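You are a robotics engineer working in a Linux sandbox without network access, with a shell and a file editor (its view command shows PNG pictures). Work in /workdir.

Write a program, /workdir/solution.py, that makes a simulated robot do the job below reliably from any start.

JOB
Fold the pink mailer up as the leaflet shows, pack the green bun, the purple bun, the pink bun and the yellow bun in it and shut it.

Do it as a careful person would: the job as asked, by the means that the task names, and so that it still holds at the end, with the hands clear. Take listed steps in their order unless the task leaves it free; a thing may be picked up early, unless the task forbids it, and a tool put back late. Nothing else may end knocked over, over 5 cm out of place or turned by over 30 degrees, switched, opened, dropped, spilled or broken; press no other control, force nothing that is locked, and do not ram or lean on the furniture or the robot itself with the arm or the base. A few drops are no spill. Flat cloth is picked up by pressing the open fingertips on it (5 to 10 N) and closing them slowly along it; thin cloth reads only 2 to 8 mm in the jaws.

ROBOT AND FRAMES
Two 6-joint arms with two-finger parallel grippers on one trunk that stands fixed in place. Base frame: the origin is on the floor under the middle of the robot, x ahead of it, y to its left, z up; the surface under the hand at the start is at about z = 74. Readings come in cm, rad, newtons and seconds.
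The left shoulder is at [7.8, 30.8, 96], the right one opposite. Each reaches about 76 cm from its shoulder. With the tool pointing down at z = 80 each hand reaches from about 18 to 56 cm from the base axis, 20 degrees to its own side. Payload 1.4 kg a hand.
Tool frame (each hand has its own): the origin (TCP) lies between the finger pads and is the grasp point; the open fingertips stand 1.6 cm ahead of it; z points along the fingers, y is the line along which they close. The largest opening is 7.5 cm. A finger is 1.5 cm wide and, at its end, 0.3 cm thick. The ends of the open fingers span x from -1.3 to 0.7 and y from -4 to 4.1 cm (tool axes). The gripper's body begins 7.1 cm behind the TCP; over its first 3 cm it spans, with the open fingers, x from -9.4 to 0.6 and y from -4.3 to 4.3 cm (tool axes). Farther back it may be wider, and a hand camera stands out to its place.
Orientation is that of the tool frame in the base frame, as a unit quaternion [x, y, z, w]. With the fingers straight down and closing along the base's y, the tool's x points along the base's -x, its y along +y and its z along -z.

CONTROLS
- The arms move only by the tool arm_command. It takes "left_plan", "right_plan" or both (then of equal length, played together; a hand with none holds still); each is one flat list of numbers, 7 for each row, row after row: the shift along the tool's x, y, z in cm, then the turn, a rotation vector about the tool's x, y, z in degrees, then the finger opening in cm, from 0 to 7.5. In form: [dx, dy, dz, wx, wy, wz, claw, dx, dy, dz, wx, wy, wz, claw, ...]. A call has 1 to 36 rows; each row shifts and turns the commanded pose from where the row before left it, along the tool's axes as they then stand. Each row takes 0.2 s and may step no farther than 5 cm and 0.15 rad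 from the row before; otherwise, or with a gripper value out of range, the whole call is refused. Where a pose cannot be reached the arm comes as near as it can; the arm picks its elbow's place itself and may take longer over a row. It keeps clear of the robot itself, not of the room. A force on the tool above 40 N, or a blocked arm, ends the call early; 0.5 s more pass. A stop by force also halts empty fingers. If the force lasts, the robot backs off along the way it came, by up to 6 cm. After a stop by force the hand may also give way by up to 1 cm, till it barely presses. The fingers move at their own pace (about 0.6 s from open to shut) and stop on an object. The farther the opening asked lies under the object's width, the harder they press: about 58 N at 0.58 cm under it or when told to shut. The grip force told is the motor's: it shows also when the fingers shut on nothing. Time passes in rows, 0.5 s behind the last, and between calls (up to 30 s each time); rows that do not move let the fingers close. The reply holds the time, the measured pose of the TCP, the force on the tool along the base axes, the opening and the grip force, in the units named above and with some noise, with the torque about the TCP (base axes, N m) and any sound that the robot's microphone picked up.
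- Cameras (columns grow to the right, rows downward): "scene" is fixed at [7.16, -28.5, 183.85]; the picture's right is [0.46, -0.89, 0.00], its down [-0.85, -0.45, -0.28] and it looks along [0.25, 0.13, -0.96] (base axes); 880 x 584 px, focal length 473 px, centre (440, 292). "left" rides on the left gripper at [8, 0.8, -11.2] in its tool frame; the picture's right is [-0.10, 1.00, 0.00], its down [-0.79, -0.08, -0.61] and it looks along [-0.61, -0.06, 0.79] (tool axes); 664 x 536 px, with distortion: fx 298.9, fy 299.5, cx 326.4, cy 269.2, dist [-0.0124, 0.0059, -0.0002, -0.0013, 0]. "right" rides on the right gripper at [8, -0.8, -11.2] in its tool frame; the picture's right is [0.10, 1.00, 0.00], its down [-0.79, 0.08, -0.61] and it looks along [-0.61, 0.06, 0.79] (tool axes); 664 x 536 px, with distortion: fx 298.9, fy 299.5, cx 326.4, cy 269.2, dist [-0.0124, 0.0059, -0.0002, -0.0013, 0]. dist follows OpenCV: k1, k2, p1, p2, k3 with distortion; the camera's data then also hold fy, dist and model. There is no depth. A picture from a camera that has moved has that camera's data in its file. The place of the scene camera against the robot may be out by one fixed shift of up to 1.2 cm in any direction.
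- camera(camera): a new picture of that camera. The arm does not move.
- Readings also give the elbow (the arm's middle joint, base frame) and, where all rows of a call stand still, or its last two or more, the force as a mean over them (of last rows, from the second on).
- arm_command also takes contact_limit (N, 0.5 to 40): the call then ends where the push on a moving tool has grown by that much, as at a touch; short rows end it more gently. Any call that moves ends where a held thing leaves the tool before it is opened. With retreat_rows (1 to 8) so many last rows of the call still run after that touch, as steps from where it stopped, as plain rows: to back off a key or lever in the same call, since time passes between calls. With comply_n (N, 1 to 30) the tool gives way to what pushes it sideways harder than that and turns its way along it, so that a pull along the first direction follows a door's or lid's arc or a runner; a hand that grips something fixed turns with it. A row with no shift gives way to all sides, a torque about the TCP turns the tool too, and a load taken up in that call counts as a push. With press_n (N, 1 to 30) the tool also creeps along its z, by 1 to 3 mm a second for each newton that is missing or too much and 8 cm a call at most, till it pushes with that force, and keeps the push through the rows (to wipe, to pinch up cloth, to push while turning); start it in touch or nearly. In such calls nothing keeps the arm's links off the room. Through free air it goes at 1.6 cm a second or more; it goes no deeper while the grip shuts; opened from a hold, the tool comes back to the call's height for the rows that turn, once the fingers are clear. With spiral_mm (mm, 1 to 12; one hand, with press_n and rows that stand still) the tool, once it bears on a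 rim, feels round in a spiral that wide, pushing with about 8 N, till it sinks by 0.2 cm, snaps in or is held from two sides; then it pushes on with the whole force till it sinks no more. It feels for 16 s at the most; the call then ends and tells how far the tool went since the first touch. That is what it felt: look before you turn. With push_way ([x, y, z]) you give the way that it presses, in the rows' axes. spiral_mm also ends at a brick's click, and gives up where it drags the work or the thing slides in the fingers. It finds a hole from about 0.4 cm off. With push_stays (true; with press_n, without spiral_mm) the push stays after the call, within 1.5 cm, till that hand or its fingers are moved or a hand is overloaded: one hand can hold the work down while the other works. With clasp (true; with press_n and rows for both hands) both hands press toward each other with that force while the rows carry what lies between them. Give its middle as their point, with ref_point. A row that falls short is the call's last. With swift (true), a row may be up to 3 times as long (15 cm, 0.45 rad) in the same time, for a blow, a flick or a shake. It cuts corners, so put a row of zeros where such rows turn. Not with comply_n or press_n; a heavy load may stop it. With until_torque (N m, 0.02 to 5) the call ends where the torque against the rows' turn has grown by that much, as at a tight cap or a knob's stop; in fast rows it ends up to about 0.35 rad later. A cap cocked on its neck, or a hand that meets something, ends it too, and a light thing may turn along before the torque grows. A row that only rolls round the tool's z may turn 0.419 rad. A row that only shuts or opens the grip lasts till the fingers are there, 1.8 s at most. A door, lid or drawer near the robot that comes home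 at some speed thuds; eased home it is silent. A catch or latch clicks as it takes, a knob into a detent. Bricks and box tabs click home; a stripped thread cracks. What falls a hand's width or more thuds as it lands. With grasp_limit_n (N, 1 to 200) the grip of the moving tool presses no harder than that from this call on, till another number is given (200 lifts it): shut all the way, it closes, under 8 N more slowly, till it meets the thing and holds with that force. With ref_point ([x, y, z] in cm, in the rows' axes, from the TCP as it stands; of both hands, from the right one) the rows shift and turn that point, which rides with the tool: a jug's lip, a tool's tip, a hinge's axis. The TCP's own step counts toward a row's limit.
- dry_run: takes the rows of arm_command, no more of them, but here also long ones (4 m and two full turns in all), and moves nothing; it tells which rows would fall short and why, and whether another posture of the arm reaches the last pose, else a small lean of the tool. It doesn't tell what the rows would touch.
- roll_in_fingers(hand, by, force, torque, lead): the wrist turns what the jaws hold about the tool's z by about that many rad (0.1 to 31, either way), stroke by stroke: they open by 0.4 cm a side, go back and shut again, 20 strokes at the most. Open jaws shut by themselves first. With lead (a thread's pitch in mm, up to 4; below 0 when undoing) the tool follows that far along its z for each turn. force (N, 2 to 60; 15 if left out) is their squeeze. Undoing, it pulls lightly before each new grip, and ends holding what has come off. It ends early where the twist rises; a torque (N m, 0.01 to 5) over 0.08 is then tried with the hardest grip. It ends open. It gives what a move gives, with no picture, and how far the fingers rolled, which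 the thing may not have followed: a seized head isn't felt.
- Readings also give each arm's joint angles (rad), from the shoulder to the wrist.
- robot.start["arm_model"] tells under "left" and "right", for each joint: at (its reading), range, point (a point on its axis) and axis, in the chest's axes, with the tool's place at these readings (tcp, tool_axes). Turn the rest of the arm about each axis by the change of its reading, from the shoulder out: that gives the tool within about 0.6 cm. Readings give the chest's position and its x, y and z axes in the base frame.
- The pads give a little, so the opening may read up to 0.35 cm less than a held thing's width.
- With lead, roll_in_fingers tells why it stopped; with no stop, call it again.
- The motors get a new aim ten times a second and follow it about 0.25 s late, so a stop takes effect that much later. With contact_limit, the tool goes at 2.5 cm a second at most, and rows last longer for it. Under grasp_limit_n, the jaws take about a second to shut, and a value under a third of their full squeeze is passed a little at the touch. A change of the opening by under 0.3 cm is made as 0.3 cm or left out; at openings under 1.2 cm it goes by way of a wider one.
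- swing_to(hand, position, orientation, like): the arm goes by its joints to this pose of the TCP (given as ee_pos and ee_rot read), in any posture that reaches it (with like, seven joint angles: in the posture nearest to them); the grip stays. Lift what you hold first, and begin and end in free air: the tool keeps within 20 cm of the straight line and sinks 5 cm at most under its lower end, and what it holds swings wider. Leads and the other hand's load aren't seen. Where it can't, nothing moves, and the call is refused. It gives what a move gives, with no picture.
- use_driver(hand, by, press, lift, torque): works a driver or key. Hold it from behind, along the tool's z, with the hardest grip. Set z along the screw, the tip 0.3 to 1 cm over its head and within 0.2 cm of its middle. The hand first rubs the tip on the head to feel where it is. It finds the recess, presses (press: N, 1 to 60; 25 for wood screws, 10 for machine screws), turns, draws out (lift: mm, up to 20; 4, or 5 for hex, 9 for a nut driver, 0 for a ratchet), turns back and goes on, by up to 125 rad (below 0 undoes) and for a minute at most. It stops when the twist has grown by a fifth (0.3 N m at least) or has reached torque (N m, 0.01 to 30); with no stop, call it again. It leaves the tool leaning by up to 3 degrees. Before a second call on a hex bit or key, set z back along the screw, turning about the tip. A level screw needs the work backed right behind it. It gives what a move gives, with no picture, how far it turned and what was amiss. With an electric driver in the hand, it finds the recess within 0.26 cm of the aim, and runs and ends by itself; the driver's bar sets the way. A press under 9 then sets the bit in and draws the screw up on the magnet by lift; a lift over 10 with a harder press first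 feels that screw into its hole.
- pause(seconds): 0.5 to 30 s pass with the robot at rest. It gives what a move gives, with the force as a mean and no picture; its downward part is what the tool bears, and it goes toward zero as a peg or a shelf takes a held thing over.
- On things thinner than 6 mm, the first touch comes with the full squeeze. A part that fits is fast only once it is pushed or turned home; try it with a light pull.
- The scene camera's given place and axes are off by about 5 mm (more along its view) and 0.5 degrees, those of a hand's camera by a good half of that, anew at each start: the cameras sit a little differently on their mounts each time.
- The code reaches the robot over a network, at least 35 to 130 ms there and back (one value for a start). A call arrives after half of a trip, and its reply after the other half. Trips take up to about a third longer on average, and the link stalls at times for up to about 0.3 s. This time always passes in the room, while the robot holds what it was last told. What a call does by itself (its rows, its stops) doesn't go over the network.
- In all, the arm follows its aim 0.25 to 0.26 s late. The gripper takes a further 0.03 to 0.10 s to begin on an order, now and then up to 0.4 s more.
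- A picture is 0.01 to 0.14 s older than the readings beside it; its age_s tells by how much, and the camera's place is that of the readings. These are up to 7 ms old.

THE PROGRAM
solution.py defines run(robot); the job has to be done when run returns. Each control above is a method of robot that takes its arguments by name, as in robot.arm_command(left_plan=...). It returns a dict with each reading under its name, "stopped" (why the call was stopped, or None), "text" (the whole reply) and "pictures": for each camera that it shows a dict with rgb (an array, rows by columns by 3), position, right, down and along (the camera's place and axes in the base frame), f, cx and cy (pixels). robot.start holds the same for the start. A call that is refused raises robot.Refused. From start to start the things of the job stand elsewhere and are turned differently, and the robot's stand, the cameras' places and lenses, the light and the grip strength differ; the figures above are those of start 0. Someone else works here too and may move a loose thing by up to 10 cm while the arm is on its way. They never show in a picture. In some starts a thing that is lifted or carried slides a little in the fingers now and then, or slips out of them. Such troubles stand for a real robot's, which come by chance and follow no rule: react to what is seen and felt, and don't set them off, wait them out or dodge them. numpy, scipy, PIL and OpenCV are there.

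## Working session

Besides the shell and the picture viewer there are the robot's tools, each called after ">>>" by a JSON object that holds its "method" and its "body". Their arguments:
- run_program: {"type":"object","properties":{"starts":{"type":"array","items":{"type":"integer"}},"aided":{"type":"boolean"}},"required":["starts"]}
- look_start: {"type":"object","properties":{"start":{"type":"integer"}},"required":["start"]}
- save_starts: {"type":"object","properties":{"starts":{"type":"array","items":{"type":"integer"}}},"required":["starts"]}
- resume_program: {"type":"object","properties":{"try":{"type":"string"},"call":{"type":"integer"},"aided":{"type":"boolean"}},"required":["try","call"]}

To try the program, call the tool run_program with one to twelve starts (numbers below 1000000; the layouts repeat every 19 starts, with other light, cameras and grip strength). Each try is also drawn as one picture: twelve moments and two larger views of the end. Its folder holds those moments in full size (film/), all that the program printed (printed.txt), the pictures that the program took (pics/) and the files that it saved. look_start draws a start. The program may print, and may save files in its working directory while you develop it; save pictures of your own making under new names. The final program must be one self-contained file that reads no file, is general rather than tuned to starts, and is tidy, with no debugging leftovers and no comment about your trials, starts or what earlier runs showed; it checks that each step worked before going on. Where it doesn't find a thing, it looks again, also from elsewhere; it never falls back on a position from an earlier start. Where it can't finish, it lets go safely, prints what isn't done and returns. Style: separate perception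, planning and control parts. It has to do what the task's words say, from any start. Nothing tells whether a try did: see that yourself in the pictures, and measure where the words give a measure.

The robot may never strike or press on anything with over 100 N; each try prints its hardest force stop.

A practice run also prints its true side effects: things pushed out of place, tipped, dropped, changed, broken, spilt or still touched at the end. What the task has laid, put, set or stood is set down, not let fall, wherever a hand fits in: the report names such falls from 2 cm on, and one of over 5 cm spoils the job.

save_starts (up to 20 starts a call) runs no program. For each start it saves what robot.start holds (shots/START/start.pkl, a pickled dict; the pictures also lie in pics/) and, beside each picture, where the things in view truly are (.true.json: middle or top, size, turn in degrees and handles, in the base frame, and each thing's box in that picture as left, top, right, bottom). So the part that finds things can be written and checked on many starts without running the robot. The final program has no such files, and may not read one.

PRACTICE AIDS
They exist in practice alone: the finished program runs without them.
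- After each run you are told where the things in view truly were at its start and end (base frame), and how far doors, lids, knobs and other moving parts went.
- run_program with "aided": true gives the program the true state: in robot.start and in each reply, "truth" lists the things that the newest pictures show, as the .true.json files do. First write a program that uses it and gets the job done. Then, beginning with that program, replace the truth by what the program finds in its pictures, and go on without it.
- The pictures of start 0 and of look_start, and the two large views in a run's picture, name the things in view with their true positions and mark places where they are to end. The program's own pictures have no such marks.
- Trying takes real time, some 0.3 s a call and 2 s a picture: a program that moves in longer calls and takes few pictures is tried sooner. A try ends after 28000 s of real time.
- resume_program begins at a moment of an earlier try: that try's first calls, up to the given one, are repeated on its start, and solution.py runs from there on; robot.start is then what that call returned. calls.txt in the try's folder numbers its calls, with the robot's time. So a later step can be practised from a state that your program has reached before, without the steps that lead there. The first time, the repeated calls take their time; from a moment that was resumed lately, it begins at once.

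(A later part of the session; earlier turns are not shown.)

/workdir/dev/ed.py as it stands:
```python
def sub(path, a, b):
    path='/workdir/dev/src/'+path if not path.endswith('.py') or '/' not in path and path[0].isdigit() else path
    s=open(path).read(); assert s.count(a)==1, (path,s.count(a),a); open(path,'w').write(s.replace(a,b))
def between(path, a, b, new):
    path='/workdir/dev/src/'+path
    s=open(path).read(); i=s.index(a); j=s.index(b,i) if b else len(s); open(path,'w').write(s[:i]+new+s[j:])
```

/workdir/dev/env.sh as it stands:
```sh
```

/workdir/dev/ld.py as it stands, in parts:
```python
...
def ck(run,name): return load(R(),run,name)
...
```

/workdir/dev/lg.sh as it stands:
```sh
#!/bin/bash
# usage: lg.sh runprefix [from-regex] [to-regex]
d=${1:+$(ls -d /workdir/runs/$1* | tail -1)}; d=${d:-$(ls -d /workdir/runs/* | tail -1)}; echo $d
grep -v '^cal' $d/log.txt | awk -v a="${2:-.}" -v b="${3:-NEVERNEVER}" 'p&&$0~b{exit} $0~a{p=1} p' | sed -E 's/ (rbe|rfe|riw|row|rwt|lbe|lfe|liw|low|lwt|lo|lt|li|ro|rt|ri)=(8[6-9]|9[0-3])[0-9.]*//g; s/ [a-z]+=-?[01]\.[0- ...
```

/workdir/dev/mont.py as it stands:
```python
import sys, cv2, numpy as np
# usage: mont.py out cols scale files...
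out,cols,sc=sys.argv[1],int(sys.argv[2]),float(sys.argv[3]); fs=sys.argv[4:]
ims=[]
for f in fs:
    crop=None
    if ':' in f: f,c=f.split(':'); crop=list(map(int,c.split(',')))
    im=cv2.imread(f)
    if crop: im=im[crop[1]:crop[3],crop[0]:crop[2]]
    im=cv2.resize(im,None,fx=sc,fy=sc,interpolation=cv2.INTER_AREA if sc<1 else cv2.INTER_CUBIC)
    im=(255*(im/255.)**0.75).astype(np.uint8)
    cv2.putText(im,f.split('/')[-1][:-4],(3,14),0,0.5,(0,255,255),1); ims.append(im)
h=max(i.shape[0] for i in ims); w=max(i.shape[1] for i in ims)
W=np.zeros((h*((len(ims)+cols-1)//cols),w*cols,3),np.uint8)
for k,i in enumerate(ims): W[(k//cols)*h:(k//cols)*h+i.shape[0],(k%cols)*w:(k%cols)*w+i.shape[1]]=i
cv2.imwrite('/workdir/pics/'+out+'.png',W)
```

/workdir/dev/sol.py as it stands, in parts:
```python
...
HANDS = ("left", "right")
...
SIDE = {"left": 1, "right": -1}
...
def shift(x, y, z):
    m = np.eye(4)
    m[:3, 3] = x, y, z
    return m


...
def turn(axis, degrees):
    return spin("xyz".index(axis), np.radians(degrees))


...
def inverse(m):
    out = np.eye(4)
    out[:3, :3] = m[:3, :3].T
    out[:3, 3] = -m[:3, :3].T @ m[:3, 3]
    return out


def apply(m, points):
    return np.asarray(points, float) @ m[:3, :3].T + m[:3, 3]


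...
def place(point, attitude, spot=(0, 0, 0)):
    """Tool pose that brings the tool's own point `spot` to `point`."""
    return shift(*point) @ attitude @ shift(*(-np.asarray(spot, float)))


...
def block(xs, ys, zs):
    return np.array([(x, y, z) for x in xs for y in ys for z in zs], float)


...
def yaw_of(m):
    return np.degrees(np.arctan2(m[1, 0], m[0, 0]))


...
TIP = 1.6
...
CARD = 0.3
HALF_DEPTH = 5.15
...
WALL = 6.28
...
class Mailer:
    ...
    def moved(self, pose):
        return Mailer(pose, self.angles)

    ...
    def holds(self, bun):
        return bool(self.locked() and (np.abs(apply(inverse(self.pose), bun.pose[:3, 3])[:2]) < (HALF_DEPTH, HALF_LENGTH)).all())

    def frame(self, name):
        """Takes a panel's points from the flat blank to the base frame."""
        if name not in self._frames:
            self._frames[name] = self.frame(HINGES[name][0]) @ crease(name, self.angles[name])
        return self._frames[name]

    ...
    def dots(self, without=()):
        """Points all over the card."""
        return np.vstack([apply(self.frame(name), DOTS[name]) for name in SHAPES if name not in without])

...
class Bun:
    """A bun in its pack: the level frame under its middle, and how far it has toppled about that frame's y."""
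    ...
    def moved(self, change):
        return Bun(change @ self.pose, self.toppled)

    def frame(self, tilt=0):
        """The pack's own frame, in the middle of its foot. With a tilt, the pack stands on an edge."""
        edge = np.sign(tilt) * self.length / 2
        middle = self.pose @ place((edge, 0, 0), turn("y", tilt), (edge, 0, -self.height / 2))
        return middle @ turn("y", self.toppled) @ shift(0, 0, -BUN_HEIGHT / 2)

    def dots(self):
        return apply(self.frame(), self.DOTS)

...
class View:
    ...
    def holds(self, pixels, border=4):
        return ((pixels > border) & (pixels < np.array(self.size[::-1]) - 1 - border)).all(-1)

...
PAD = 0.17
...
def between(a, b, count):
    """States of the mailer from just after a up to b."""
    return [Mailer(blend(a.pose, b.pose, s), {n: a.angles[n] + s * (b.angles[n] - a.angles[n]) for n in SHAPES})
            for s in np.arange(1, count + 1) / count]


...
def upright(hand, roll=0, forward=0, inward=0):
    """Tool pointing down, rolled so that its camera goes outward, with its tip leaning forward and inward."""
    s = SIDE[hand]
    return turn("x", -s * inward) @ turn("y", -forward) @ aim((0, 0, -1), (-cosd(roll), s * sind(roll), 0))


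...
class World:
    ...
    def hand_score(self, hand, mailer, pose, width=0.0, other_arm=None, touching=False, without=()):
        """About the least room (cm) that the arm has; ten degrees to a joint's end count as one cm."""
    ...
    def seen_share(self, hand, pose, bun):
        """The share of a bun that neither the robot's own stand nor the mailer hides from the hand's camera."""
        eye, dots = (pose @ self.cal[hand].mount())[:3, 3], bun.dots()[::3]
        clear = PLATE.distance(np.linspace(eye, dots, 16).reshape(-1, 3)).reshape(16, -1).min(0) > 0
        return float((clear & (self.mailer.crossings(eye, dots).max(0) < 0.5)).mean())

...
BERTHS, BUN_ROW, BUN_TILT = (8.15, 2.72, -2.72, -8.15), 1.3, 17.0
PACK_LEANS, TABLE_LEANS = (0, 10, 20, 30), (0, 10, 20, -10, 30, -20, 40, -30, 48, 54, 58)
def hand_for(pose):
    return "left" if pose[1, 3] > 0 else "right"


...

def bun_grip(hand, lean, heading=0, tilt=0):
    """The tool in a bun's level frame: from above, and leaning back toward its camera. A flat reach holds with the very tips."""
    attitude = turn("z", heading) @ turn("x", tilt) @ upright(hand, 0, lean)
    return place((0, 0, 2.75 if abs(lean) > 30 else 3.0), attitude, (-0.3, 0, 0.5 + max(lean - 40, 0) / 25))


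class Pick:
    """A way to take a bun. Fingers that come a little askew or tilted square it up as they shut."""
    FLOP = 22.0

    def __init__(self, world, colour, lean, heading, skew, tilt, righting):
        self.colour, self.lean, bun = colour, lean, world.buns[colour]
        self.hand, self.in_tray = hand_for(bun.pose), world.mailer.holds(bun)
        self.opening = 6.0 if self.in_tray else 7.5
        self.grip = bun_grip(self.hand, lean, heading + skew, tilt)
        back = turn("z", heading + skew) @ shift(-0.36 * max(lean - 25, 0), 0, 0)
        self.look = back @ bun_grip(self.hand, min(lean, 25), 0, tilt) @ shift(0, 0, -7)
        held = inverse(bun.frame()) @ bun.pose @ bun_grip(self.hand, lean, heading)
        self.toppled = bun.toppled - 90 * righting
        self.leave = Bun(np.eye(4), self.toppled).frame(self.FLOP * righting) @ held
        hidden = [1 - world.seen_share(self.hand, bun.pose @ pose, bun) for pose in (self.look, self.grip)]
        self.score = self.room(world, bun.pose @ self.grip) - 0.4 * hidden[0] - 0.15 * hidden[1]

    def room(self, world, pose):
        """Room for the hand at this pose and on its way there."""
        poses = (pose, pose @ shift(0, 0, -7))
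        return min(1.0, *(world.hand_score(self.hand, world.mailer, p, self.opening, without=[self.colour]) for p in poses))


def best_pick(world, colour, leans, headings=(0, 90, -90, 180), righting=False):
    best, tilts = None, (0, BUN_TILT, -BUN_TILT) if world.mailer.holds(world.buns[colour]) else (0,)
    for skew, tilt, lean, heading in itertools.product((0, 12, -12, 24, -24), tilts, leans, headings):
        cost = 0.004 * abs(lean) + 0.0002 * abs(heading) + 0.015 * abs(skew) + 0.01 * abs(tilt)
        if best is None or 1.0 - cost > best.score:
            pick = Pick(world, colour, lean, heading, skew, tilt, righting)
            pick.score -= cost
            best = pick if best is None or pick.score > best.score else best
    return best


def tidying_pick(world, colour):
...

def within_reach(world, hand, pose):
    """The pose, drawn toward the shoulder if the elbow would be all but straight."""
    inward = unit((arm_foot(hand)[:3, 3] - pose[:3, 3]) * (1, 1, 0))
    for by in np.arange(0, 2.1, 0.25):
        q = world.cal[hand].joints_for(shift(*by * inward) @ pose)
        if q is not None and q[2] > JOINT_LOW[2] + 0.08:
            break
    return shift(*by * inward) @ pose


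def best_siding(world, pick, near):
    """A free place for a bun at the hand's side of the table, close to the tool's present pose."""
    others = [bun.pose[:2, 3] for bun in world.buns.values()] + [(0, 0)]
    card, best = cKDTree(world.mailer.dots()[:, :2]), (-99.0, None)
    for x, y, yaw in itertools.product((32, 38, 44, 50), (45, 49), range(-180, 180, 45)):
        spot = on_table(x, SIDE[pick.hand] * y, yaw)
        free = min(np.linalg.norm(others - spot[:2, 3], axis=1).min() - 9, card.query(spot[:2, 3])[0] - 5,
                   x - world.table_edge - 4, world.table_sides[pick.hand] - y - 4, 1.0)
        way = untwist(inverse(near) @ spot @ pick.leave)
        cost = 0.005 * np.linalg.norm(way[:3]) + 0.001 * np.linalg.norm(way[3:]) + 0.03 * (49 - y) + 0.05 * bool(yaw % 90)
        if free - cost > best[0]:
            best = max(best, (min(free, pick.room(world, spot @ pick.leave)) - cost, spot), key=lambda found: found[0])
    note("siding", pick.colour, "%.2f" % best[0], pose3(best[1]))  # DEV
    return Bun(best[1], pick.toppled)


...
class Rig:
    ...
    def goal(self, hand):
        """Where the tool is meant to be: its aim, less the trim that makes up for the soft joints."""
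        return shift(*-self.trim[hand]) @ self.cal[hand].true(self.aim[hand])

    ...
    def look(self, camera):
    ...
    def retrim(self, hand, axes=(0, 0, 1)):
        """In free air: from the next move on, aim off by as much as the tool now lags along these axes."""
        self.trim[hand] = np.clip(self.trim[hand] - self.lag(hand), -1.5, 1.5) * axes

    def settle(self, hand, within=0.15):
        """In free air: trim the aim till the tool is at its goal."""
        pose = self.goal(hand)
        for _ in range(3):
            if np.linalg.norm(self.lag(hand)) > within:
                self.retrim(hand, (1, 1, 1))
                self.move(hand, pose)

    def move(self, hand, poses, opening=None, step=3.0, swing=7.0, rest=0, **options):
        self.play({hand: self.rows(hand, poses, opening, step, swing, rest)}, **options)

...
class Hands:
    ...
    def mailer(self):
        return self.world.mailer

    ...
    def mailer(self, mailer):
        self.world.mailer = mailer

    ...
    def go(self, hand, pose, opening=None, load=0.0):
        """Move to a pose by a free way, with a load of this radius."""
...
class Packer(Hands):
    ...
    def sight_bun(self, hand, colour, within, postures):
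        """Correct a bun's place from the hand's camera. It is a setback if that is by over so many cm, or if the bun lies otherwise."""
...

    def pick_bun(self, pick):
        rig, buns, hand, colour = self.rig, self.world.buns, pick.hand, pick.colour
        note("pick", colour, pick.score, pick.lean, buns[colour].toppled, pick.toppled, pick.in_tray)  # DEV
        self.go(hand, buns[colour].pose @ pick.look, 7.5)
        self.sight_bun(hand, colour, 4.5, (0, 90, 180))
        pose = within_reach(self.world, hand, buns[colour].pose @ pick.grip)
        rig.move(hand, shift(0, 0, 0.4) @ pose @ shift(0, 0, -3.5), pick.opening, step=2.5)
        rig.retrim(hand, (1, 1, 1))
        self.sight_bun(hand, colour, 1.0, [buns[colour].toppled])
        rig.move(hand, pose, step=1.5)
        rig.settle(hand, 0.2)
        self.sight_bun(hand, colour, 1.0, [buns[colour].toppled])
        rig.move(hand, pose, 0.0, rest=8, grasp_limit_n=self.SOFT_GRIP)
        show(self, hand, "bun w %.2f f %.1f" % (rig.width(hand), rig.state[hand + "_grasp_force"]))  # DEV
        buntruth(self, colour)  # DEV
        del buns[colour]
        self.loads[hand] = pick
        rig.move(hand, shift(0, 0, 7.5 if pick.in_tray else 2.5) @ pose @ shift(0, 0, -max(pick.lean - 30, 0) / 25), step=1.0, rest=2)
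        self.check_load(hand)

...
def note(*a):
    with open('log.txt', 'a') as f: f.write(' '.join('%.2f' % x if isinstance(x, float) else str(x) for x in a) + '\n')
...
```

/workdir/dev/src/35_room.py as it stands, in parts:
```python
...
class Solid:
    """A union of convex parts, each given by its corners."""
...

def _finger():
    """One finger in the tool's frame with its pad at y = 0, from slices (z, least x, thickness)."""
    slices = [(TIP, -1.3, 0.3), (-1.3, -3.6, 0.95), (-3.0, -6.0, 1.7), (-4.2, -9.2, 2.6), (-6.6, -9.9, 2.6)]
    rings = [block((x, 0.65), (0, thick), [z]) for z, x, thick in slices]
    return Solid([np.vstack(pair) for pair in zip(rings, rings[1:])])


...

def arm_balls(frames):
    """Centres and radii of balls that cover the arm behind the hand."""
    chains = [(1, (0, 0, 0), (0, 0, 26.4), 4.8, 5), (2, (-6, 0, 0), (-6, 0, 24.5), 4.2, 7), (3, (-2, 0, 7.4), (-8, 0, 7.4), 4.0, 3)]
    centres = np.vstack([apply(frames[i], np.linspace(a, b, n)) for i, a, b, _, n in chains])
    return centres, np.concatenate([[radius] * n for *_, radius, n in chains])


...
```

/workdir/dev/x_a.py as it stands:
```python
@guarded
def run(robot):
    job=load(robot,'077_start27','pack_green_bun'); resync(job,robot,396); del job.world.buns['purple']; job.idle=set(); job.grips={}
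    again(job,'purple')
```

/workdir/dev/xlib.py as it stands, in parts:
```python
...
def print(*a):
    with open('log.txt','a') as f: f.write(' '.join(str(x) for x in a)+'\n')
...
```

```bash
cd /workdir/dev; . ./env.sh; W=230 ./lg.sh 078 | grep -v "seen scene" | head -70; ls ../runs/078_start27/pics | grep png | tr '\n' ' '
```

```text
/workdir/runs/078_start27
t648 #399 see s 33.52 -1.03 -0.7 moved [ 0.65  0.06 -0.67] share 0.61/227 f=89 b=89 | (34.7 -1.3 0) bw=89.3 fw=89.1
t651 #404 see lrs 32.73 -1.04 -0.5 moved [-0.78 -0.02  0.25] share 0.60/628 f=89 b=89 | (34.7 -1.3 0)
## pack the purple bun 0
    seen right 35.66 9.60 9.0 0 ['yellow'] 0.41
    seen left 35.10 7.81 21.0 0 [] 0.31
t658 #409 see l 32.77 -1.16 -0.2 moved [ 0.04 -0.13  0.29] share 0.70/127 f=89 b=89 | (34.7 -1.3 0) bw=89.3 fw=89.1
    seen left 35.05 7.47 -77.2 90 ['purple'] 0.61
    seen left 33.61 1.36 -0.2 0 ['green'] 0.38
found purple 35.05 7.47 -77.2 90 in box 2.24 8.64 -77.0 False
pick purple -0.01 -20 90 90 True
sight purple 32.66 7.73 -73.2 90 0.82
sight purple 29.27 7.48 -64.2 90 0.47
XX Setback('the purple bun is not as it was seen') pack:2539 tidy:2511 pick_bun:2461 sight_bun:2451
## pack the purple bun 1
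t674 #417 see sr 28.89 -1.84 16.4 moved [-3.89 -0.69 16.58] share 0.53/343 f=89 b=89 | (30.9 -2.0 16) bw=91.0 fw=89.4 rwt=85.9
t679 #422 see lrs 28.94 -1.79 16.1 moved [ 0.06  0.03 -0.25] share 0.59/652 f=89 b=89 | (30.9 -2.0 16) rwt=85.9
pick purple 0.16 -30 90 90 True
sight purple 27.82 6.95 -57.2 90 0.44
sight purple 26.21 5.63 -61.2 90 0.47
XX Setback('the purple bun is not as it was seen') pack:2539 tidy:2511 pick_bun:2461 sight_bun:2451
## pack the purple bun 2
t690 #429 see sr 27.25 -3.37 21.0 moved [-2.06 -1.05  4.87] share 0.48/319 f=89 b=89 | (29.2 -3.6 22) bw=91.1 fw=89.5 lwt=85.7 rwt=85.8
t695 #434 see lrs 27.23 -3.39 21.5 moved [-0.02 -0.01  0.5 ] share 0.54/657 f=89 b=89 | (29.2 -3.6 22) lwt=85.7 rwt=85.8
pick purple 0.01 -30 90 90 True
sight purple 25.11 5.27 -59.2 90 0.38
sight purple 23.31 3.59 -59.2 90 0.42
XX Setback('the purple bun is not as it was seen') pack:2539 tidy:2511 pick_bun:2461 sight_bun:2451
## pack the purple bun 3
t707 #441 see sr 25.25 -5.41 25.8 moved [-2.58 -1.15  4.28] share 0.53/289 f=89 b=89 | (27.1 -5.5 26) bw=91.1 fw=89.5 lwt=85.4 rwt=85.8
t713 #446 see lrs 25.08 -5.32 25.9 moved [-0.11  0.15  0.15] share 0.55/588 f=89 b=89 l=3 | (27.1 -5.5 26) lwt=85.4 rwt=85.8
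pick purple 0.01 -10 90 90 True
sight purple 22.31 0.88 -70.2 90 0.57
sight purple 21.32 -1.81 -86.2 90 0.37
XX Setback('the purple bun is not as it was seen') pack:2539 tidy:2511 pick_bun:2461 sight_bun:2451
## pack the purple bun 4
t726 #453 see sr 14.80 -10.32 -0.8 moved [-11.43   0.   -26.75] share 0.27/126 f=89 b=89 | (23.0 -10.9 0 tilt18) bw=91.2 fw=90.3 llw=3.6 lwt=85.4
XX Setback('the mailer was not made out') recover:2680 observe:1944
## pack the purple bun 5
t728 #456 see sr 18.83 -10.51 5.1 moved [ -7.89  -1.93 -20.86] share 0.28/153 f=89 b=89 | (23.1 -10.9 4 tilt9) bw=91.1 fw=90.3 llw=5.3 lwt=85.4 rwt=85.8
XX Setback('the mailer was not made out') recover:2680 observe:1944
## pack the purple bun 6
t731 #459 see sr 20.10 -10.68 5.8 moved [ -6.83  -2.64 -20.13] share 0.50/177 f=89 b=89 l=3 | (22.9 -10.8 5 tilt2) bw=91.1 fw=90.3 llw=3.4 lwt=85.4 rwt=85.8
no way right -2.96 {'table': 17.15, 'stand': 1.04, 'hand': 3.0, 'arm': 14.399068418649012, 'other arm': 27.17466816091595} {'table': 17.15, 'stand': 3.85, 'hand': 3.0, 'arm': 14.069608197906565, 'other arm': 20.18957315259428}
XX Setback('no free way for the right hand') recover:2682 stand_by:1912 go:1905
## pack the purple bun 7
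t738 #463 see sl 20.68 -10.59 4.9 moved [ 0.59  0.04 -0.9 ] share 0.59/248 f=89 b=89 | (22.9 -10.8 5) llw=3.4 lwt=85.4 rwt=85.8
t741 #468 see lrs 20.53 -10.66 5.0 moved [-0.16 -0.06  0.13] share 0.63/259 f=89 b=89 | (22.9 -10.8 5) fw=90.3 llw=3.4 lwt=85.4 rwt=85.8
pick purple 0.06 -10 90 90 True
no way right 31.18 {'table': 8.93, 'stand': 5.72, 'hand': -0.88, 'arm': 3.4157581025179953, 'other arm': 9.027519028787118} {'table': 17.15, 'stand': 0.13, 'hand': 3.0, 'arm': 14.551161742685547, 'other arm': 19.230520305970742}
XX Setback('no free way for the right hand') pack:2539 tidy:2511 pick_bun:2456 go:1905
## pack the purple bun 8
t747 #471 see sl 20.65 -10.50 5.1 moved [0.14 0.15 0.08] share 0.62/195 f=89 b=89 | (22.9 -10.8 5) fw=90.3 llw=3.4 lwt=85.4 rwt=85.8
t752 #476 see lrs 20.51 -10.68 5.0 moved [-0.15 -0.17 -0.08] share 0.63/265 f=89 b=89 | (22.9 -10.8 5) fw=90.3 llw=3.4 lwt=85.4 rwt=85.8
pick purple 0.04 -10 90 90 True
no way right 31.18 {'table': 8.93, 'stand': 5.72, 'hand': -0.88, 'arm': 3.4519389441581527, 'other arm': 9.150119441728702} {'table': 17.15, 'stand': 0.15, 'hand': 3.0, 'arm': 14.54314443462539, 'other arm': 19.221332228566435}
XX Setback('no free way for the right hand') pack:2539 tidy:2511 pick_bun:2456 go:1905
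## pack the purple bun 9
t758 #479 see sl 20.62 -10.52 5.1 moved [0.13 0.15 0.05] share 0.63/193 f=89 b=89 | (22.9 -10.8 5) bw=91.1 fw=90.3 llw=3.4 lwt=85.4 rwt=85.8
t763 #484 see lrs 20.51 -10.63 5.1 moved [-0.12 -0.1  -0.01] share 0.64/258 f=89 b=89 | (22.9 -10.8 5) bw=91.1 fw=90.3 llw=3.4 lwt=85.4 rwt=85.8
pick purple 0.07 -10 90 90 True
no way right 31.18 {'table': 8.93, 'stand': 5.72, 'hand': -0.87, 'arm': 3.47132320646371, 'other arm': 9.155150383467891} {'table': 17.15, 'stand': 0.11, 'hand': 3.0, 'arm': 14.56115311945895, 'other arm': 19.225374522979124}
XX Setback('no free way for the right hand') pack:2539 tidy:2511 pick_bun:2456 go:1905
Traceback (most recent call last):
  File "solution.py", line 2768, in run
    try: f(robot)
         ~^^^^^^^
  File "solution.py", line 2820, in run
    again(job,'purple')
    ~~~~~^^^^^^^^^^^^^^
448_scene.png 451_left.png 452_right.png 453_scene.png 454_scene.png 455_right.png 456_left.png 458_left.png 461_left.png 463_left.png 465_scene.png 466_right.png 469_left.png 470_right.png 471_scene.png 473_left.png 475_left.png 477_scene.png 478_right.png 481_left.png 482_right.png 483_scene.png 485_left.png 487_left.png 489_scene.png 490_right.png 493_left.png 494_right.png 495_scene.png 497_left.png 499_left.png 501_scene.png 502_right.png 504_scene.png 505_right.png 507_scene.png 508_right.png 511_scene.png 512_left.png 515_left.png 516_right.png 517_scene.png 519_scene.png 520_left.png 523_left.png 524_right.png 525_scene.png 527_scene.png 528_left.png 531_left.png 532_right.png 533_scene.png 
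```

```bash
cd /workdir/dev; . ./env.sh; cat > e1.py <<'E'
from ed import *
between('38_planbuns.py','def bun_grip(','def within_reach(','''def bun_grip(hand, lean, heading=0, tilt=0):
    """The tool in a bun's level frame: from above, and leaning back toward its camera. A flat reach holds with the very tips."""
    attitude = turn("z", heading) @ turn("x", tilt) @ upright(hand, 0, lean)
    return place((0, 0, 2.75 if abs(lean) > 30 else 3.0), attitude, (-0.3, 0, 0.5 + max(lean - 40, 0) / 25))


class Pick:
    """A way to take a bun. Fingers that come a little askew or tilted square it up as they shut."""
    FLOP, opening, in_tray = 22.0, 7.5, False

    def __init__(self, bun, colour, hand, lean, heading, righting=False):
        self.colour, self.hand, self.lean = colour, hand, lean
        held = inverse(bun.frame()) @ bun.pose @ bun_grip(hand, lean, heading)
        self.toppled = bun.toppled - 90 * righting
        self.leave = Bun(np.eye(4), self.toppled).frame(self.FLOP * righting) @ held

    def room(self, world, *poses):
        return min(1.0, *(world.hand_score(self.hand, world.mailer, pose, self.opening, without=[self.colour]) for pose in poses))


class TablePick(Pick):
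    """Its poses, for a look and for the grip, are in the bun's level frame."""

    def __init__(self, world, colour, lean, heading, skew, righting):
        bun = world.buns[colour]
        super().__init__(bun, colour, hand_for(bun.pose), lean, heading, righting)
        self.grip = bun_grip(self.hand, lean, heading + skew)
        back = turn("z", heading + skew) @ shift(-0.36 * max(lean - 25, 0), 0, 0)
        self.look = back @ bun_grip(self.hand, min(lean, 25)) @ shift(0, 0, -7)
        hidden = [1 - world.seen_share(self.hand, bun.pose @ pose, bun) for pose in (self.look, self.grip)]
        self.score = self.room(world, *in_and_out(bun.pose @ self.grip)) - 0.4 * hidden[0] - 0.15 * hidden[1]


class TrayPick(Pick):
    """For a bun that has fallen into the tray: the fingers close across the tray, and their `way` runs down along its walls."""
    opening, in_tray = 6.1, True

    def __init__(self, world, colour, hand, end, lean, tilt, aside):
        bun, tray = world.buns[colour], world.mailer.pose
        local = bun.moved(inverse(tray))
        super().__init__(bun, colour, hand, lean, 90 * round(-end - yaw_of(local.pose) / 90))
        grip = shift(*local.pose[:3, 3] + (aside, 0, 0)) @ bun_grip(hand, lean, -90 * end, end * tilt)
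        inward = -0.03 * tilt
        self.way = [tray @ shift(x, 0, z) @ grip for x, z in ((inward, 7.0), (inward, 2.6), (0, 2.6), (0, 0))]
        tips = np.sort(apply(grip, block([-0.3], np.array([-1, 1]) * (self.opening / 2 + PAD), [TIP]))[:, 0])
        across = local.dots()[np.abs(local.dots()[:, 1] - local.pose[1, 3]) < 1.5, 0]
        self.score = min(self.room(world, *self.way[::3]), 0.8 + 1.5 * min(across.min() - tips[0], tips[1] - across.max()))
        self.score -= 0.004 * lean + 0.1 * (end != SIDE[hand])


def in_and_out(pose):
    return pose, pose @ shift(0, 0, -7)


def best_pick(world, colour, leans, headings=(0, 90, -90, 180), righting=False):
    best = None
    for skew, lean, heading in itertools.product((0, 12, -12, 24, -24), leans, headings):
        cost = 0.004 * abs(lean) + 0.0002 * abs(heading) + 0.015 * abs(skew)
        if best is None or 1.0 - cost > best.score:
            pick = TablePick(world, colour, lean, heading, skew, righting)
            pick.score -= cost
            best = pick if best is None or pick.score > best.score else best
    return best


def tidying_pick(world, colour):
    """The best way to move a bun aside; if it lies toppled on the table, one that turns it back by a quarter on the way."""
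    if world.mailer.holds(world.buns[colour]):
        ways = itertools.product(HANDS, (1, -1), (0, 12, 24), (-13, -7, 0, 9, BUN_TILT), np.arange(-1.2, 1.3, 0.2))
        return max((TrayPick(world, colour, *way) for way in ways), key=lambda pick: pick.score)
    if world.buns[colour].toppled:
        for leans, heading in (((-20, -28, -12), 0), ((48, 42, 54), 180)):
            pick = best_pick(world, colour, leans, [heading], righting=True)
            if pick.score > 0.1:
                return pick
    return best_pick(world, colour, TABLE_LEANS)


''')
sub('38_planbuns.py','pick.room(world, spot @ pick.leave))','pick.room(world, *in_and_out(spot @ pick.leave)))')
between('70_pack.py','    def pick_bun(','        rig.move(hand, pose, 0.0, rest=8','''    def reach_for_bun(self, pick):
        """Bring the open fingers round a bun on the table, checking on the way that it is still there."""
        rig, buns, hand, colour = self.rig, self.world.buns, pick.hand, pick.colour
        self.go(hand, buns[colour].pose @ pick.look, pick.opening)
        self.sight_bun(hand, colour, 4.5, (0, 90, 180))
        pose = within_reach(self.world, hand, buns[colour].pose @ pick.grip)
        rig.move(hand, shift(0, 0, 0.4) @ pose @ shift(0, 0, -3.5), step=2.5)
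        rig.retrim(hand, (1, 1, 1))
        self.sight_bun(hand, colour, 1.0, [buns[colour].toppled])
        rig.move(hand, pose, step=1.5)
        rig.settle(hand, 0.2)
        self.sight_bun(hand, colour, 1.0, [buns[colour].toppled])

    def reach_into_tray(self, pick):
        self.go(pick.hand, pick.way[0], pick.opening)
        self.rig.move(pick.hand, pick.way[1], step=1.5)
        self.rig.settle(pick.hand)
        self.rig.move(pick.hand, pick.way[2:], step=0.5)
        self.rig.look(pick.hand)  # DEV

    def pick_bun(self, pick):
        rig, buns, hand, colour = self.rig, self.world.buns, pick.hand, pick.colour
        note("pick", colour, hand, pick.score, pick.lean, buns[colour].toppled, pick.toppled, pick.in_tray)  # DEV
        (self.reach_into_tray if pick.in_tray else self.reach_for_bun)(pick)
        pose = rig.goal(hand)
''')
E
python3 e1.py; ./build.sh x_a.py; cat > tt1.py <<'E'
from ld import *
import sol,time
job=ck('077_start27','pack_green_bun'); w=job.world; m=w.mailer
O=TrayPick.__init__
def init(s,w,c,*a): O(s,w,c,*a); s.a=a
TrayPick.__init__=init
for x,y,yaw,top in ((2.24,8.64,-77,90),(2.5,9,0,0),(0,9,20,0),(-2.4,9,0,0),(-2.4,8,90,90),(1.5,8,45,0),(-1.5,8,40,90),(2.5,-9,0,0),(-2.5,-4,0,90),(1,-4,10,180)):
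    w.buns['purple']=Bun(m.pose@shift(x,y,CARD)@turn('z',yaw),top); t=time.time()
    p=tidying_pick(w,'purple'); print(x,y,yaw,top,'->',p.a,'%.2f'%p.score,'room %.2f %.2f'%(p.room(w,p.way[0]),p.room(w,p.way[3])),'%.1fs'%(time.time()-t))
E
python3 tt1.py
```

```text
2.24 8.64 -77 90 -> ('right', -1, 24, 17.0, np.float64(-0.6000000000000001)) 0.54 room 1.00 0.64 1.6s
2.5 9 0 0 -> ('right', -1, 24, 17.0, np.float64(-1.0)) 0.58 room 1.00 0.68 1.5s
0 9 20 0 -> ('left', 1, 0, 17.0, np.float64(-0.40000000000000013)) 0.67 room 1.00 0.67 1.5s
-2.4 9 0 0 -> ('left', 1, 0, 9, np.float64(-0.8)) 1.00 room 1.00 1.00 1.5s
-2.4 8 90 90 -> ('left', 1, 0, 9, np.float64(-0.8)) 1.00 room 1.00 1.00 1.5s
1.5 8 45 0 -> ('left', 1, 0, 17.0, np.float64(-0.40000000000000013)) 0.21 room 1.00 0.55 1.5s
-1.5 8 40 90 -> ('left', 1, 0, 9, np.float64(-0.20000000000000018)) 0.92 room 1.00 0.95 1.5s
2.5 -9 0 0 -> ('left', 1, 24, 17.0, np.float64(-1.0)) 0.58 room 1.00 0.68 1.5s
-2.5 -4 0 90 -> ('left', 1, 0, 0, np.float64(-1.0)) 1.00 room 1.00 1.00 1.4s
1 -4 10 180 -> ('left', 1, 0, 9, np.float64(-0.6000000000000001)) 0.85 room 1.00 0.85 1.5s
```

```bash
cd /workdir/dev; . ./env.sh; cat > e1.py <<'E'
from ed import *
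between('38_planbuns.py','        self.score = min(self.room(world, *self.way[::3])','def in_and_out','''        spare = min(across.min() - tips[0], tips[1] - across.max(), HALF_DEPTH - 0.2 - np.abs(tips).max())
        self.score = min(self.room(world, *self.way[::3]), 0.8 + 1.5 * spare) - 0.006 * lean - 0.1 * (end != SIDE[hand])


''')
E
python3 e1.py; ./build.sh x_a.py; cat >> tt1.py <<'E'
w.buns['purple']=Bun(m.pose@shift(2.24,8.64,CARD)@turn('z',-77),90)
for lean in (0,12,24):
  for tilt in (9,17,22):
    ps=[TrayPick(w,'purple','left',1,lean,tilt,a) for a in np.arange(-1.2,0.1,0.2)]
    print(lean,tilt,' '.join('%.2f/%.2f/%.2f'%(p.score,p.room(w,p.way[0]),p.room(w,p.way[3])) for p in ps))
E
python3 tt1.py
```

```text
2.24 8.64 -77 90 -> ('right', -1, 12, 17.0, np.float64(-0.6000000000000001)) 0.51 room 1.00 0.58 1.5s
2.5 9 0 0 -> ('right', -1, 24, 17.0, np.float64(-1.0)) 0.54 room 1.00 0.68 1.5s
0 9 20 0 -> ('left', 1, 0, 17.0, np.float64(-0.40000000000000013)) 0.67 room 1.00 0.67 1.5s
-2.4 9 0 0 -> ('left', 1, 0, 9, np.float64(0.5999999999999996)) 0.81 room 1.00 0.95 1.5s
-2.4 8 90 90 -> ('left', 1, 0, 9, np.float64(0.5999999999999996)) 0.81 room 1.00 1.00 1.5s
1.5 8 45 0 -> ('left', 1, 0, 17.0, np.float64(-0.40000000000000013)) 0.21 room 1.00 0.55 1.5s
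-1.5 8 40 90 -> ('left', 1, 0, 9, np.float64(-0.20000000000000018)) 0.92 room 1.00 0.95 1.5s
2.5 -9 0 0 -> ('left', 1, 24, 17.0, np.float64(-1.0)) 0.54 room 1.00 0.68 1.5s
-2.5 -4 0 90 -> ('left', 1, 0, 17.0, np.float64(0.5999999999999996)) 1.00 room 1.00 1.00 1.4s
1 -4 10 180 -> ('left', 1, 0, 9, np.float64(-0.6000000000000001)) 0.85 room 1.00 0.85 1.4s
0 9 -2.12/0.94/-2.12 -2.33/0.75/-2.33 -2.53/0.55/-2.53 -2.74/0.35/-2.74 -2.93/0.27/-2.93 -3.11/0.07/-3.11 -3.27/-0.06/-3.27
0 17 -0.08/1.00/0.54 0.22/1.00/0.32 0.11/1.00/0.11 -0.11/1.00/-0.11 -0.33/1.00/-0.33 -0.54/0.95/-0.54 -0.76/0.90/-0.76
0 22 -0.09/1.00/0.44 0.21/1.00/0.37 0.29/1.00/0.29 0.40/1.00/0.40 0.37/1.00/0.58 0.07/1.00/0.77 -0.23/1.00/0.81
12 9 -2.22/0.94/-2.15 -2.43/0.75/-2.35 -2.62/0.55/-2.55 -2.81/0.35/-2.74 -2.99/0.19/-2.92 -3.16/0.07/-3.08 -3.29/-0.12/-3.22
12 17 -0.16/1.00/0.64 0.14/1.00/0.42 0.14/1.00/0.21 -0.08/1.00/-0.01 -0.29/1.00/-0.22 -0.51/0.89/-0.43 -0.72/0.79/-0.65
12 22 -0.17/1.00/0.29 0.13/1.00/0.27 0.19/1.00/0.26 0.33/1.00/0.40 0.31/1.00/0.58 0.01/1.00/0.77 -0.29/1.00/0.75
24 9 -2.15/0.87/-2.01 -2.31/0.75/-2.17 -2.47/0.55/-2.32 -2.60/0.35/-2.46 -2.72/0.15/-2.57 -2.80/-0.04/-2.66 -2.86/-0.12/-2.72
24 17 -0.27/1.00/0.44 0.03/1.00/0.44 0.09/1.00/0.23 -0.12/1.00/0.03 -0.32/1.00/-0.18 -0.52/0.89/-0.37 -0.72/0.70/-0.57
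24 22 -0.28/1.00/0.05 -0.12/1.00/0.03 0.07/1.00/0.21 0.25/1.00/0.40 0.28/1.00/0.58 -0.02/1.00/0.77 -0.32/1.00/0.63
```

```bash
cd /workdir/dev; . ./env.sh; cat > e1.py <<'E'
from ed import *
between('35_room.py','def _finger():','PALM = ','''# One finger in the tool's frame with its pad at y = 0, as slices (z, least x, thickness).
SLICES = np.array([(TIP, -1.3, 0.3), (-1.3, -3.6, 0.95), (-3.0, -6.0, 1.7), (-4.2, -9.2, 2.6), (-6.6, -9.9, 2.6)])
FINGER = Solid([np.vstack([block((x, 0.65), (0, thick), [z]) for z, x, thick in pair]) for pair in zip(SLICES, SLICES[1:])])
''')
sub('35_room.py','''def arm_balls(frames):''','''def finger_backs(width):
    """Points on the outer faces of both fingers."""
    slices = np.linspace(SLICES[:-1], SLICES[1:], 10).reshape(-1, 3)
    return np.vstack([block((x, 0.65), np.array([-1, 1]) * (width / 2 + PAD + thick), [z]) for z, x, thick in slices])


def arm_balls(frames):''')
between('38_planbuns.py','        spare = min(across.min()','def in_and_out','''        backs = apply(grip, self.BACKS)
        spare = min(across.min() - tips[0], tips[1] - across.max(), (HALF_DEPTH - np.abs(backs[backs[:, 2] < WALL, 0]).max()) / 2)
        self.score = min(self.room(world, *self.way[::3]), 0.8 + 1.5 * spare) - 0.006 * lean - 0.1 * (end != SIDE[hand])


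''')
sub('38_planbuns.py','    opening, in_tray = 6.1, True\n','    opening, in_tray = 6.1, True\n    BACKS = finger_backs(opening)\n')
sub('38_planbuns.py','(-13, -7, 0, 9, BUN_TILT)','(-13, -7, 0, 9, 16, 22)')
E
python3 e1.py; ./build.sh x_a.py;  python3 tt1.py | head -10
```

```text
2.24 8.64 -77 90 -> ('right', -1, 12, 16, np.float64(-0.6000000000000001)) 0.56 room 1.00 0.63 1.8s
2.5 9 0 0 -> ('left', 1, 0, 22, np.float64(-0.6000000000000001)) 0.48 room 1.00 0.64 1.9s
0 9 20 0 -> ('right', -1, 0, 0, np.float64(-2.220446049250313e-16)) 0.49 room 0.78 0.49 1.8s
-2.4 9 0 0 -> ('right', -1, 0, 0, np.float64(1.1999999999999995)) 0.23 room 1.00 0.42 1.8s
-2.4 8 90 90 -> ('right', -1, 0, -7, np.float64(0.9999999999999993)) 0.54 room 0.79 0.54 1.7s
1.5 8 45 0 -> ('left', 1, 0, 16, np.float64(-0.40000000000000013)) 0.21 room 1.00 0.22 1.8s
-1.5 8 40 90 -> ('right', -1, 0, -7, np.float64(0.19999999999999973)) 0.53 room 0.76 0.53 1.7s
2.5 -9 0 0 -> ('left', 1, 12, 16, np.float64(-1.0)) 0.56 room 1.00 0.64 1.8s
-2.5 -4 0 90 -> ('left', 1, 0, 0, np.float64(1.1999999999999995)) 0.19 room 1.00 0.28 1.7s
1 -4 10 180 -> ('left', 1, 0, 9, np.float64(-0.40000000000000013)) 0.80 room 1.00 0.80 1.7s
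```

```bash
cd /workdir/dev; . ./env.sh; cat > e1.py <<'E'
from ed import *
between('38_planbuns.py','        spare = min(across.min()','def in_and_out','''        off_bun = min(across.min() - tips[0], tips[1] - across.max())
        off_walls = HALF_DEPTH - np.abs(backs[backs[:, 2] < WALL, 0]).max()
        self.score = min(self.room(world, *self.way[::3]), 0.7 + 4 * off_bun, 0.8 + 0.6 * off_walls)
        self.score -= 0.006 * lean + 0.1 * (end != SIDE[hand])


''')
E
python3 e1.py; ./build.sh x_a.py;  python3 tt1.py | head -10
```

```text
2.24 8.64 -77 90 -> ('right', -1, 12, 16, np.float64(-0.6000000000000001)) 0.56 room 1.00 0.63 1.9s
2.5 9 0 0 -> ('left', 1, 0, 22, np.float64(-0.6000000000000001)) 0.54 room 1.00 0.64 1.9s
0 9 20 0 -> ('right', -1, 0, 0, np.float64(-2.220446049250313e-16)) 0.49 room 0.78 0.49 1.8s
-2.4 9 0 0 -> ('right', -1, 0, -7, np.float64(0.3999999999999997)) 0.23 room 0.36 0.48 1.7s
-2.4 8 90 90 -> ('right', -1, 0, -7, np.float64(0.7999999999999996)) 0.47 room 0.84 0.50 1.7s
1.5 8 45 0 -> ('right', -1, 0, 0, np.float64(-2.220446049250313e-16)) -0.00 room 0.08 -0.00 1.8s
-1.5 8 40 90 -> ('right', -1, 0, -7, np.float64(-2.220446049250313e-16)) 0.53 room 0.82 0.55 1.7s
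2.5 -9 0 0 -> ('left', 1, 12, 16, np.float64(-1.0)) 0.57 room 1.00 0.64 1.8s
-2.5 -4 0 90 -> ('left', 1, 0, 0, np.float64(1.1999999999999995)) 0.28 room 1.00 0.28 1.6s
1 -4 10 180 -> ('left', 1, 0, 9, np.float64(-0.40000000000000013)) 0.80 room 1.00 0.80 1.7s
```

>>> {"method": "resume_program", "body": {"try": "077_start27", "call": 396, "aided": true}}

```text
start 27: the program ran to its end; ended at 928 s after 166 calls; force stops 0; side effects: none; picture: runs/079_start27/film.png
truly, at the start (base frame, cm): pink mailer middle [36.2, -21.6, 74.1], turned -92.0 degrees; green bun middle [54.6, 14.8, 76.0], turned -12.0 degrees; pink mailer inside top [36.6, -21.6, 74.3], turned -92.0 degrees; purple bun middle [33.5, 20.3, 76.0], turned -31.0 degrees; pink bun middle [41.9, -54.0, 76.0], turned -140.0 degrees; yellow bun middle [65.5, -38.8, 76.0], turned 55.0 degrees; pink mailer right outer wall middle [35.5, -37.5, 74.1], turned to -0.0 degrees (shut 90.0, open 0.0); pink mailer left front ear middle [28.7, -6.5, 74.1], turned to -0.0 degrees (shut 90.0, open 0.0); pink mailer right back ear middle [43.7, -36.6, 74.1], turned to 0.0 degrees (shut 90.0, open 0.0); pink mailer right wall top middle [35.3, -41.0, 74.1], turned to -0.0 degrees (shut 90.0, open 0.0); pink mailer left inner wall middle [37.2, 1.3, 74.1], turned to -0.0 degrees (shut 90.0, open 0.0); pink mailer left wall top middle [37.0, -2.1, 74.1], turned to -0.0 degrees (shut 90.0, open 0.0); pink mailer right front ear middle [27.4, -35.9, 74.1], turned to -0.0 degrees (shut 90.0, open 0.0); pink mailer left outer wall middle [36.9, -5.6, 74.1], turned to -0.0 degrees (shut 90.0, open 0.0); pink mailer right inner wall middle [35.2, -44.4, 74.1], turned to -0.0 degrees (shut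 90.0, open 0.0); pink mailer back wall middle [44.5, -21.9, 74.1], turned to -0.0 degrees (shut 90.0, open 0.0)
truly, at the end (base frame, cm): pink mailer middle [37.9, -0.3, 74.1], turned -100.0 degrees; green bun middle [40.7, 2.0, 76.3], turned 173.0 degrees; pink mailer inside top [38.3, -0.4, 74.3], turned -100.0 degrees; purple bun middle [42.1, 8.0, 76.7], turned -178.0 degrees; pink bun middle [41.9, -54.0, 76.0], turned -140.0 degrees; yellow bun middle [65.5, -38.8, 76.0], turned 55.0 degrees; pink mailer left wall top middle [40.2, 12.0, 80.4], turned to 93.5 degrees (shut 90.0, open 0.0); pink mailer left lid wing middle [45.8, 12.5, 85.4], turned to -1.3 degrees (shut 90.0, open 0.0); pink mailer left inner wall middle [40.1, 11.6, 77.3], turned to 85.8 degrees (shut 90.0, open 0.0); pink mailer left outer wall middle [40.3, 12.3, 77.3], turned to 89.6 degrees (shut 90.0, open 0.0); pink mailer left back ear middle [43.1, 11.5, 77.2], turned to 89.4 degrees (shut 90.0, open 0.0); pink mailer lid middle [43.2, -1.3, 85.4], turned to 0.3 degrees (shut 90.0, open 0.0); pink mailer left front ear middle [37.3, 12.5, 77.2], turned to 89.4 degrees (shut 90.0, open 0.0); pink mailer back wall middle [43.1, -1.3, 77.3], turned to 88.9 degrees (shut 90.0, open 0.0); pink mailer front wall middle [32.8, 0.6, 77.3], turned to 89.5 degrees (shut 90.0, open 0.0); pink mailer tuck flap middle [43.3, -1.3, 93.2], turned to -0.1 degrees (shut 90.0, open 0.0)
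truly, parts that move: pink mailer right outer wall turns from 90 (shut) to 0 (open) degrees: -0 at the start, -0 to 89.6 on the way, 89.6 at the end; pink mailer left front ear turns from 90 (shut) to 0 (open) degrees: -0 at the start, -0 to 89.4 on the way, 89.4 at the end; pink mailer right back ear turns from 90 (shut) to 0 (open) degrees: 0 at the start, 0 to 89.4 on the way, 89.4 at the end; pink mailer right wall top turns from 90 (shut) to 0 (open) degrees: -0 at the start, -0 to 86.1 on the way, 85.7 at the end; pink mailer left inner wall turns from 90 (shut) to 0 (open) degrees: -0 at the start, -0 to 93.2 on the way, 85.8 at the end; pink mailer left wall top turns from 90 (shut) to 0 (open) degrees: -0 at the start, -0 to 93.7 on the way, 93.5 at the end; pink mailer right front ear turns from 90 (shut) to 0 (open) degrees: -0 at the start, -0 to 89.4 on the way, 89.4 at the end; pink mailer left outer wall turns from 90 (shut) to 0 (open) degrees: -0 at the start, -0 to 89.6 on the way, 89.6 at the end
could not pack the purple bun: the purple bun is not in the hand
could not pack the purple bun: the arm was stopped: stopped in row 4 (right hand): the held thing left the tool; the commanded pose is now the measured one
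could not pack the purple bun: the purple bun is not in the hand
could not pack the purple bun: the arm was stopped: stopped in row 3 (left hand): the held thing left the tool; the commanded pose is now the measured one
could not pack the purple bun: the arm was stopped: stopped in row 4 (left hand): the held thing left the tool; the commanded pose is now the measured one
could not pack the purple bun: the purple bun is not in the hand
could not pack the purple bun: the purple bun is not in the hand
could not pack the purple bun: the arm was stopped: stopped in row 4 (right hand): the held thing left the tool; the commanded pose is now the measured one
could not pack the purple bun: the purple bun is not in the hand
could not pack the purple bun: the purple bun is not in the hand
```

```bash
cd /workdir/dev; . ./env.sh; W=200 ./lg.sh 079 | grep -E "found|pick|bun w|purple bun \[|XX" | head -50; ls ../runs/079_start27/pics | grep png | tr '\n' ' ' | cut -c1-700
```

```text
found purple 35.11 7.53 -79.1 90 in box 2.24 8.64 -79.0 False
pick purple right 0.56 12 90 90 True
t680 #418 bun w 5.29 f 6.4 r p 2.8 8.5 5.6 e 1.31 0.27 1.88 F -8 -4 27 | (35.0 -1.1 -1 tilt7) bw=85.2 fw=89.3
    purple bun [38.3, 8.2, 77.1] in box [3.14 9.36 3.1 ] yaw -1 tilt 90
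XX Setback('the purple bun is not in the hand') pack:2585 tidy:2557 pick_bun:2517 check_load:2524
found purple 35.61 7.73 -94.0 90 in box 2.24 8.52 -93.0 False
pick purple right 0.55 12 90 90 True
t716 #441 bun w 5.90 f 4.3 r p 2.5 8.2 5.5 e 1.18 0.11 1.82 F -8 -4 27 | (35.1 -1.0 -2 tilt5) bw=84.2 fw=89.4
    purple bun [38.4, 7.6, 77.4] in box [3.   8.71 3.4 ] yaw 0 tilt 90
XX Setback('the arm was stopped: stopped in row 4 (right hand): the held thing left the tool; the commanded pose is now the measured one') pack:2585 tidy:2557 pick_bun:2516 move:1798 play:1781
XX Setback('the purple bun is not in the hand') recover:2723 hands_off:2715 put_aside:2544 set_bun_down:2533 check_load:2524
found purple 36.35 7.56 -86.0 90 in box 2.72 8.37 -84.0 False
pick purple left 0.53 0 90 90 True
t763 #465 bun w 5.53 f 2.8 l p 2.8 8.8 5.0 e 1.08 0.08 1.20 F -5 -1 16 | (35.6 -0.9 -3 tilt5) bw=87.0 fw=89.3
    purple bun [39.0, 7.7, 77.0] in box [2.95 8.77 3.  ] yaw 1 tilt 90
XX Setback('the arm was stopped: stopped in row 3 (left hand): the held thing left the tool; the commanded pose is now the measured one') pack:2585 tidy:2557 pick_bun:2516 move:1798 play:1781
found purple 37.04 7.54 -87.0 90 in box 2.72 8.38 -84.0 False
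pick purple left 0.53 0 90 90 True
t792 #486 bun w 5.51 f 4.2 l p 2.9 8.7 5.0 e 1.20 0.06 1.24 F -5 -1 16 | (36.2 -0.8 -4 tilt6) bw=86.9 fw=89.3
    purple bun [39.8, 7.7, 77.0] in box [3.   8.73 3.  ] yaw 0 tilt 90
XX Setback('the arm was stopped: stopped in row 4 (left hand): the held thing left the tool; the commanded pose is now the measured one') pack:2585 tidy:2557 pick_bun:2516 move:1798 play:1781
XX Setback('the purple bun is not in the hand') recover:2723 hands_off:2715 put_aside:2544 set_bun_down:2533 check_load:2524
found purple 39.17 7.50 -91.6 90 in box 2.72 8.38 -84.0 False
pick purple right 0.43 0 90 90 True
t838 #514 bun w 5.00 f 2.5 r p 2.2 7.9 5.8 e 0.67 -0.22 2.02 F -5 -0 24 | (37.4 -0.6 -9) bw=88.3 fw=89.4 liw=85.6
    purple bun [41.3, 7.6, 76.7] in box [2.57 8.71 2.7 ] yaw -3 tilt 90
XX Setback('the purple bun is not in the hand') pack:2585 tidy:2557 pick_bun:2517 check_load:2524
found purple 39.22 7.53 -92.7 90 in box 2.42 8.42 -84.0 False
pick purple right 0.56 12 90 90 True
t874 #537 bun w 5.83 f 5.1 r p 2.5 8.0 5.5 e 0.98 -0.01 1.84 F -6 -3 25 | (37.5 -0.6 -9 tilt7) bw=84.9 fw=89.4 liw=85.7
    purple bun [41.8, 7.7, 77.3] in box [2.95 8.87 3.3 ] yaw 0 tilt 90
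XX Setback('the arm was stopped: stopped in row 4 (right hand): the held thing left the tool; the commanded pose is now the measured one') pack:2585 tidy:2557 pick_bun:2516 move:1798 play:1781
XX Setback('the purple bun is not in the hand') recover:2723 hands_off:2715 put_aside:2544 set_bun_down:2533 check_load:2524
found purple 39.79 7.60 -93.5 90 in box 2.63 8.48 -84.0 False
pick purple right 0.48 12 90 90 True
t925 #561 bun w 5.53 f 4.3 r p 3.0 8.2 5.6 e 1.25 0.15 1.94 F -6 -3 25 | (38.0 -0.3 -10 tilt8) bw=85.2 fw=89.5 liw=85.8
    purple bun [42.7, 7.9, 77.2] in box [3.2  8.89 3.2 ] yaw 0 tilt 90
XX Setback('the purple bun is not in the hand') pack:2585 tidy:2557 pick_bun:2517 check_load:2524
449_scene.png 452_left.png 453_right.png 454_scene.png 455_scene.png 456_right.png 457_left.png 459_left.png 467_right.png 471_scene.png 472_left.png 475_left.png 476_right.png 477_scene.png 478_scene.png 479_right.png 480_left.png 482_left.png 490_right.png 499_scene.png 500_left.png 503_left.png 504_right.png 505_scene.png 506_scene.png 507_right.png 508_left.png 510_left.png 515_left.png 519_scene.png 520_right.png 523_left.png 524_right.png 525_scene.png 526_scene.png 527_right.png 528_left.png 530_left.png 536_left.png 544_scene.png 545_right.png 548_left.png 549_right.png 550_scene.png 551_scene.png 552_right.png 553_left.png 555_left.png 564_right.png 568_scene.png 569_left.png 572_le
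```

```bash
cd /workdir/dev; . ./env.sh; Q=../runs/079_start27/pics; python3 mont.py m 3 0.75 $Q/459_left.png $Q/467_right.png $Q/471_scene.png:250,150,650,470  $Q/510_left.png $Q/515_left.png $Q/564_right.png
```

```text
(no output)
```

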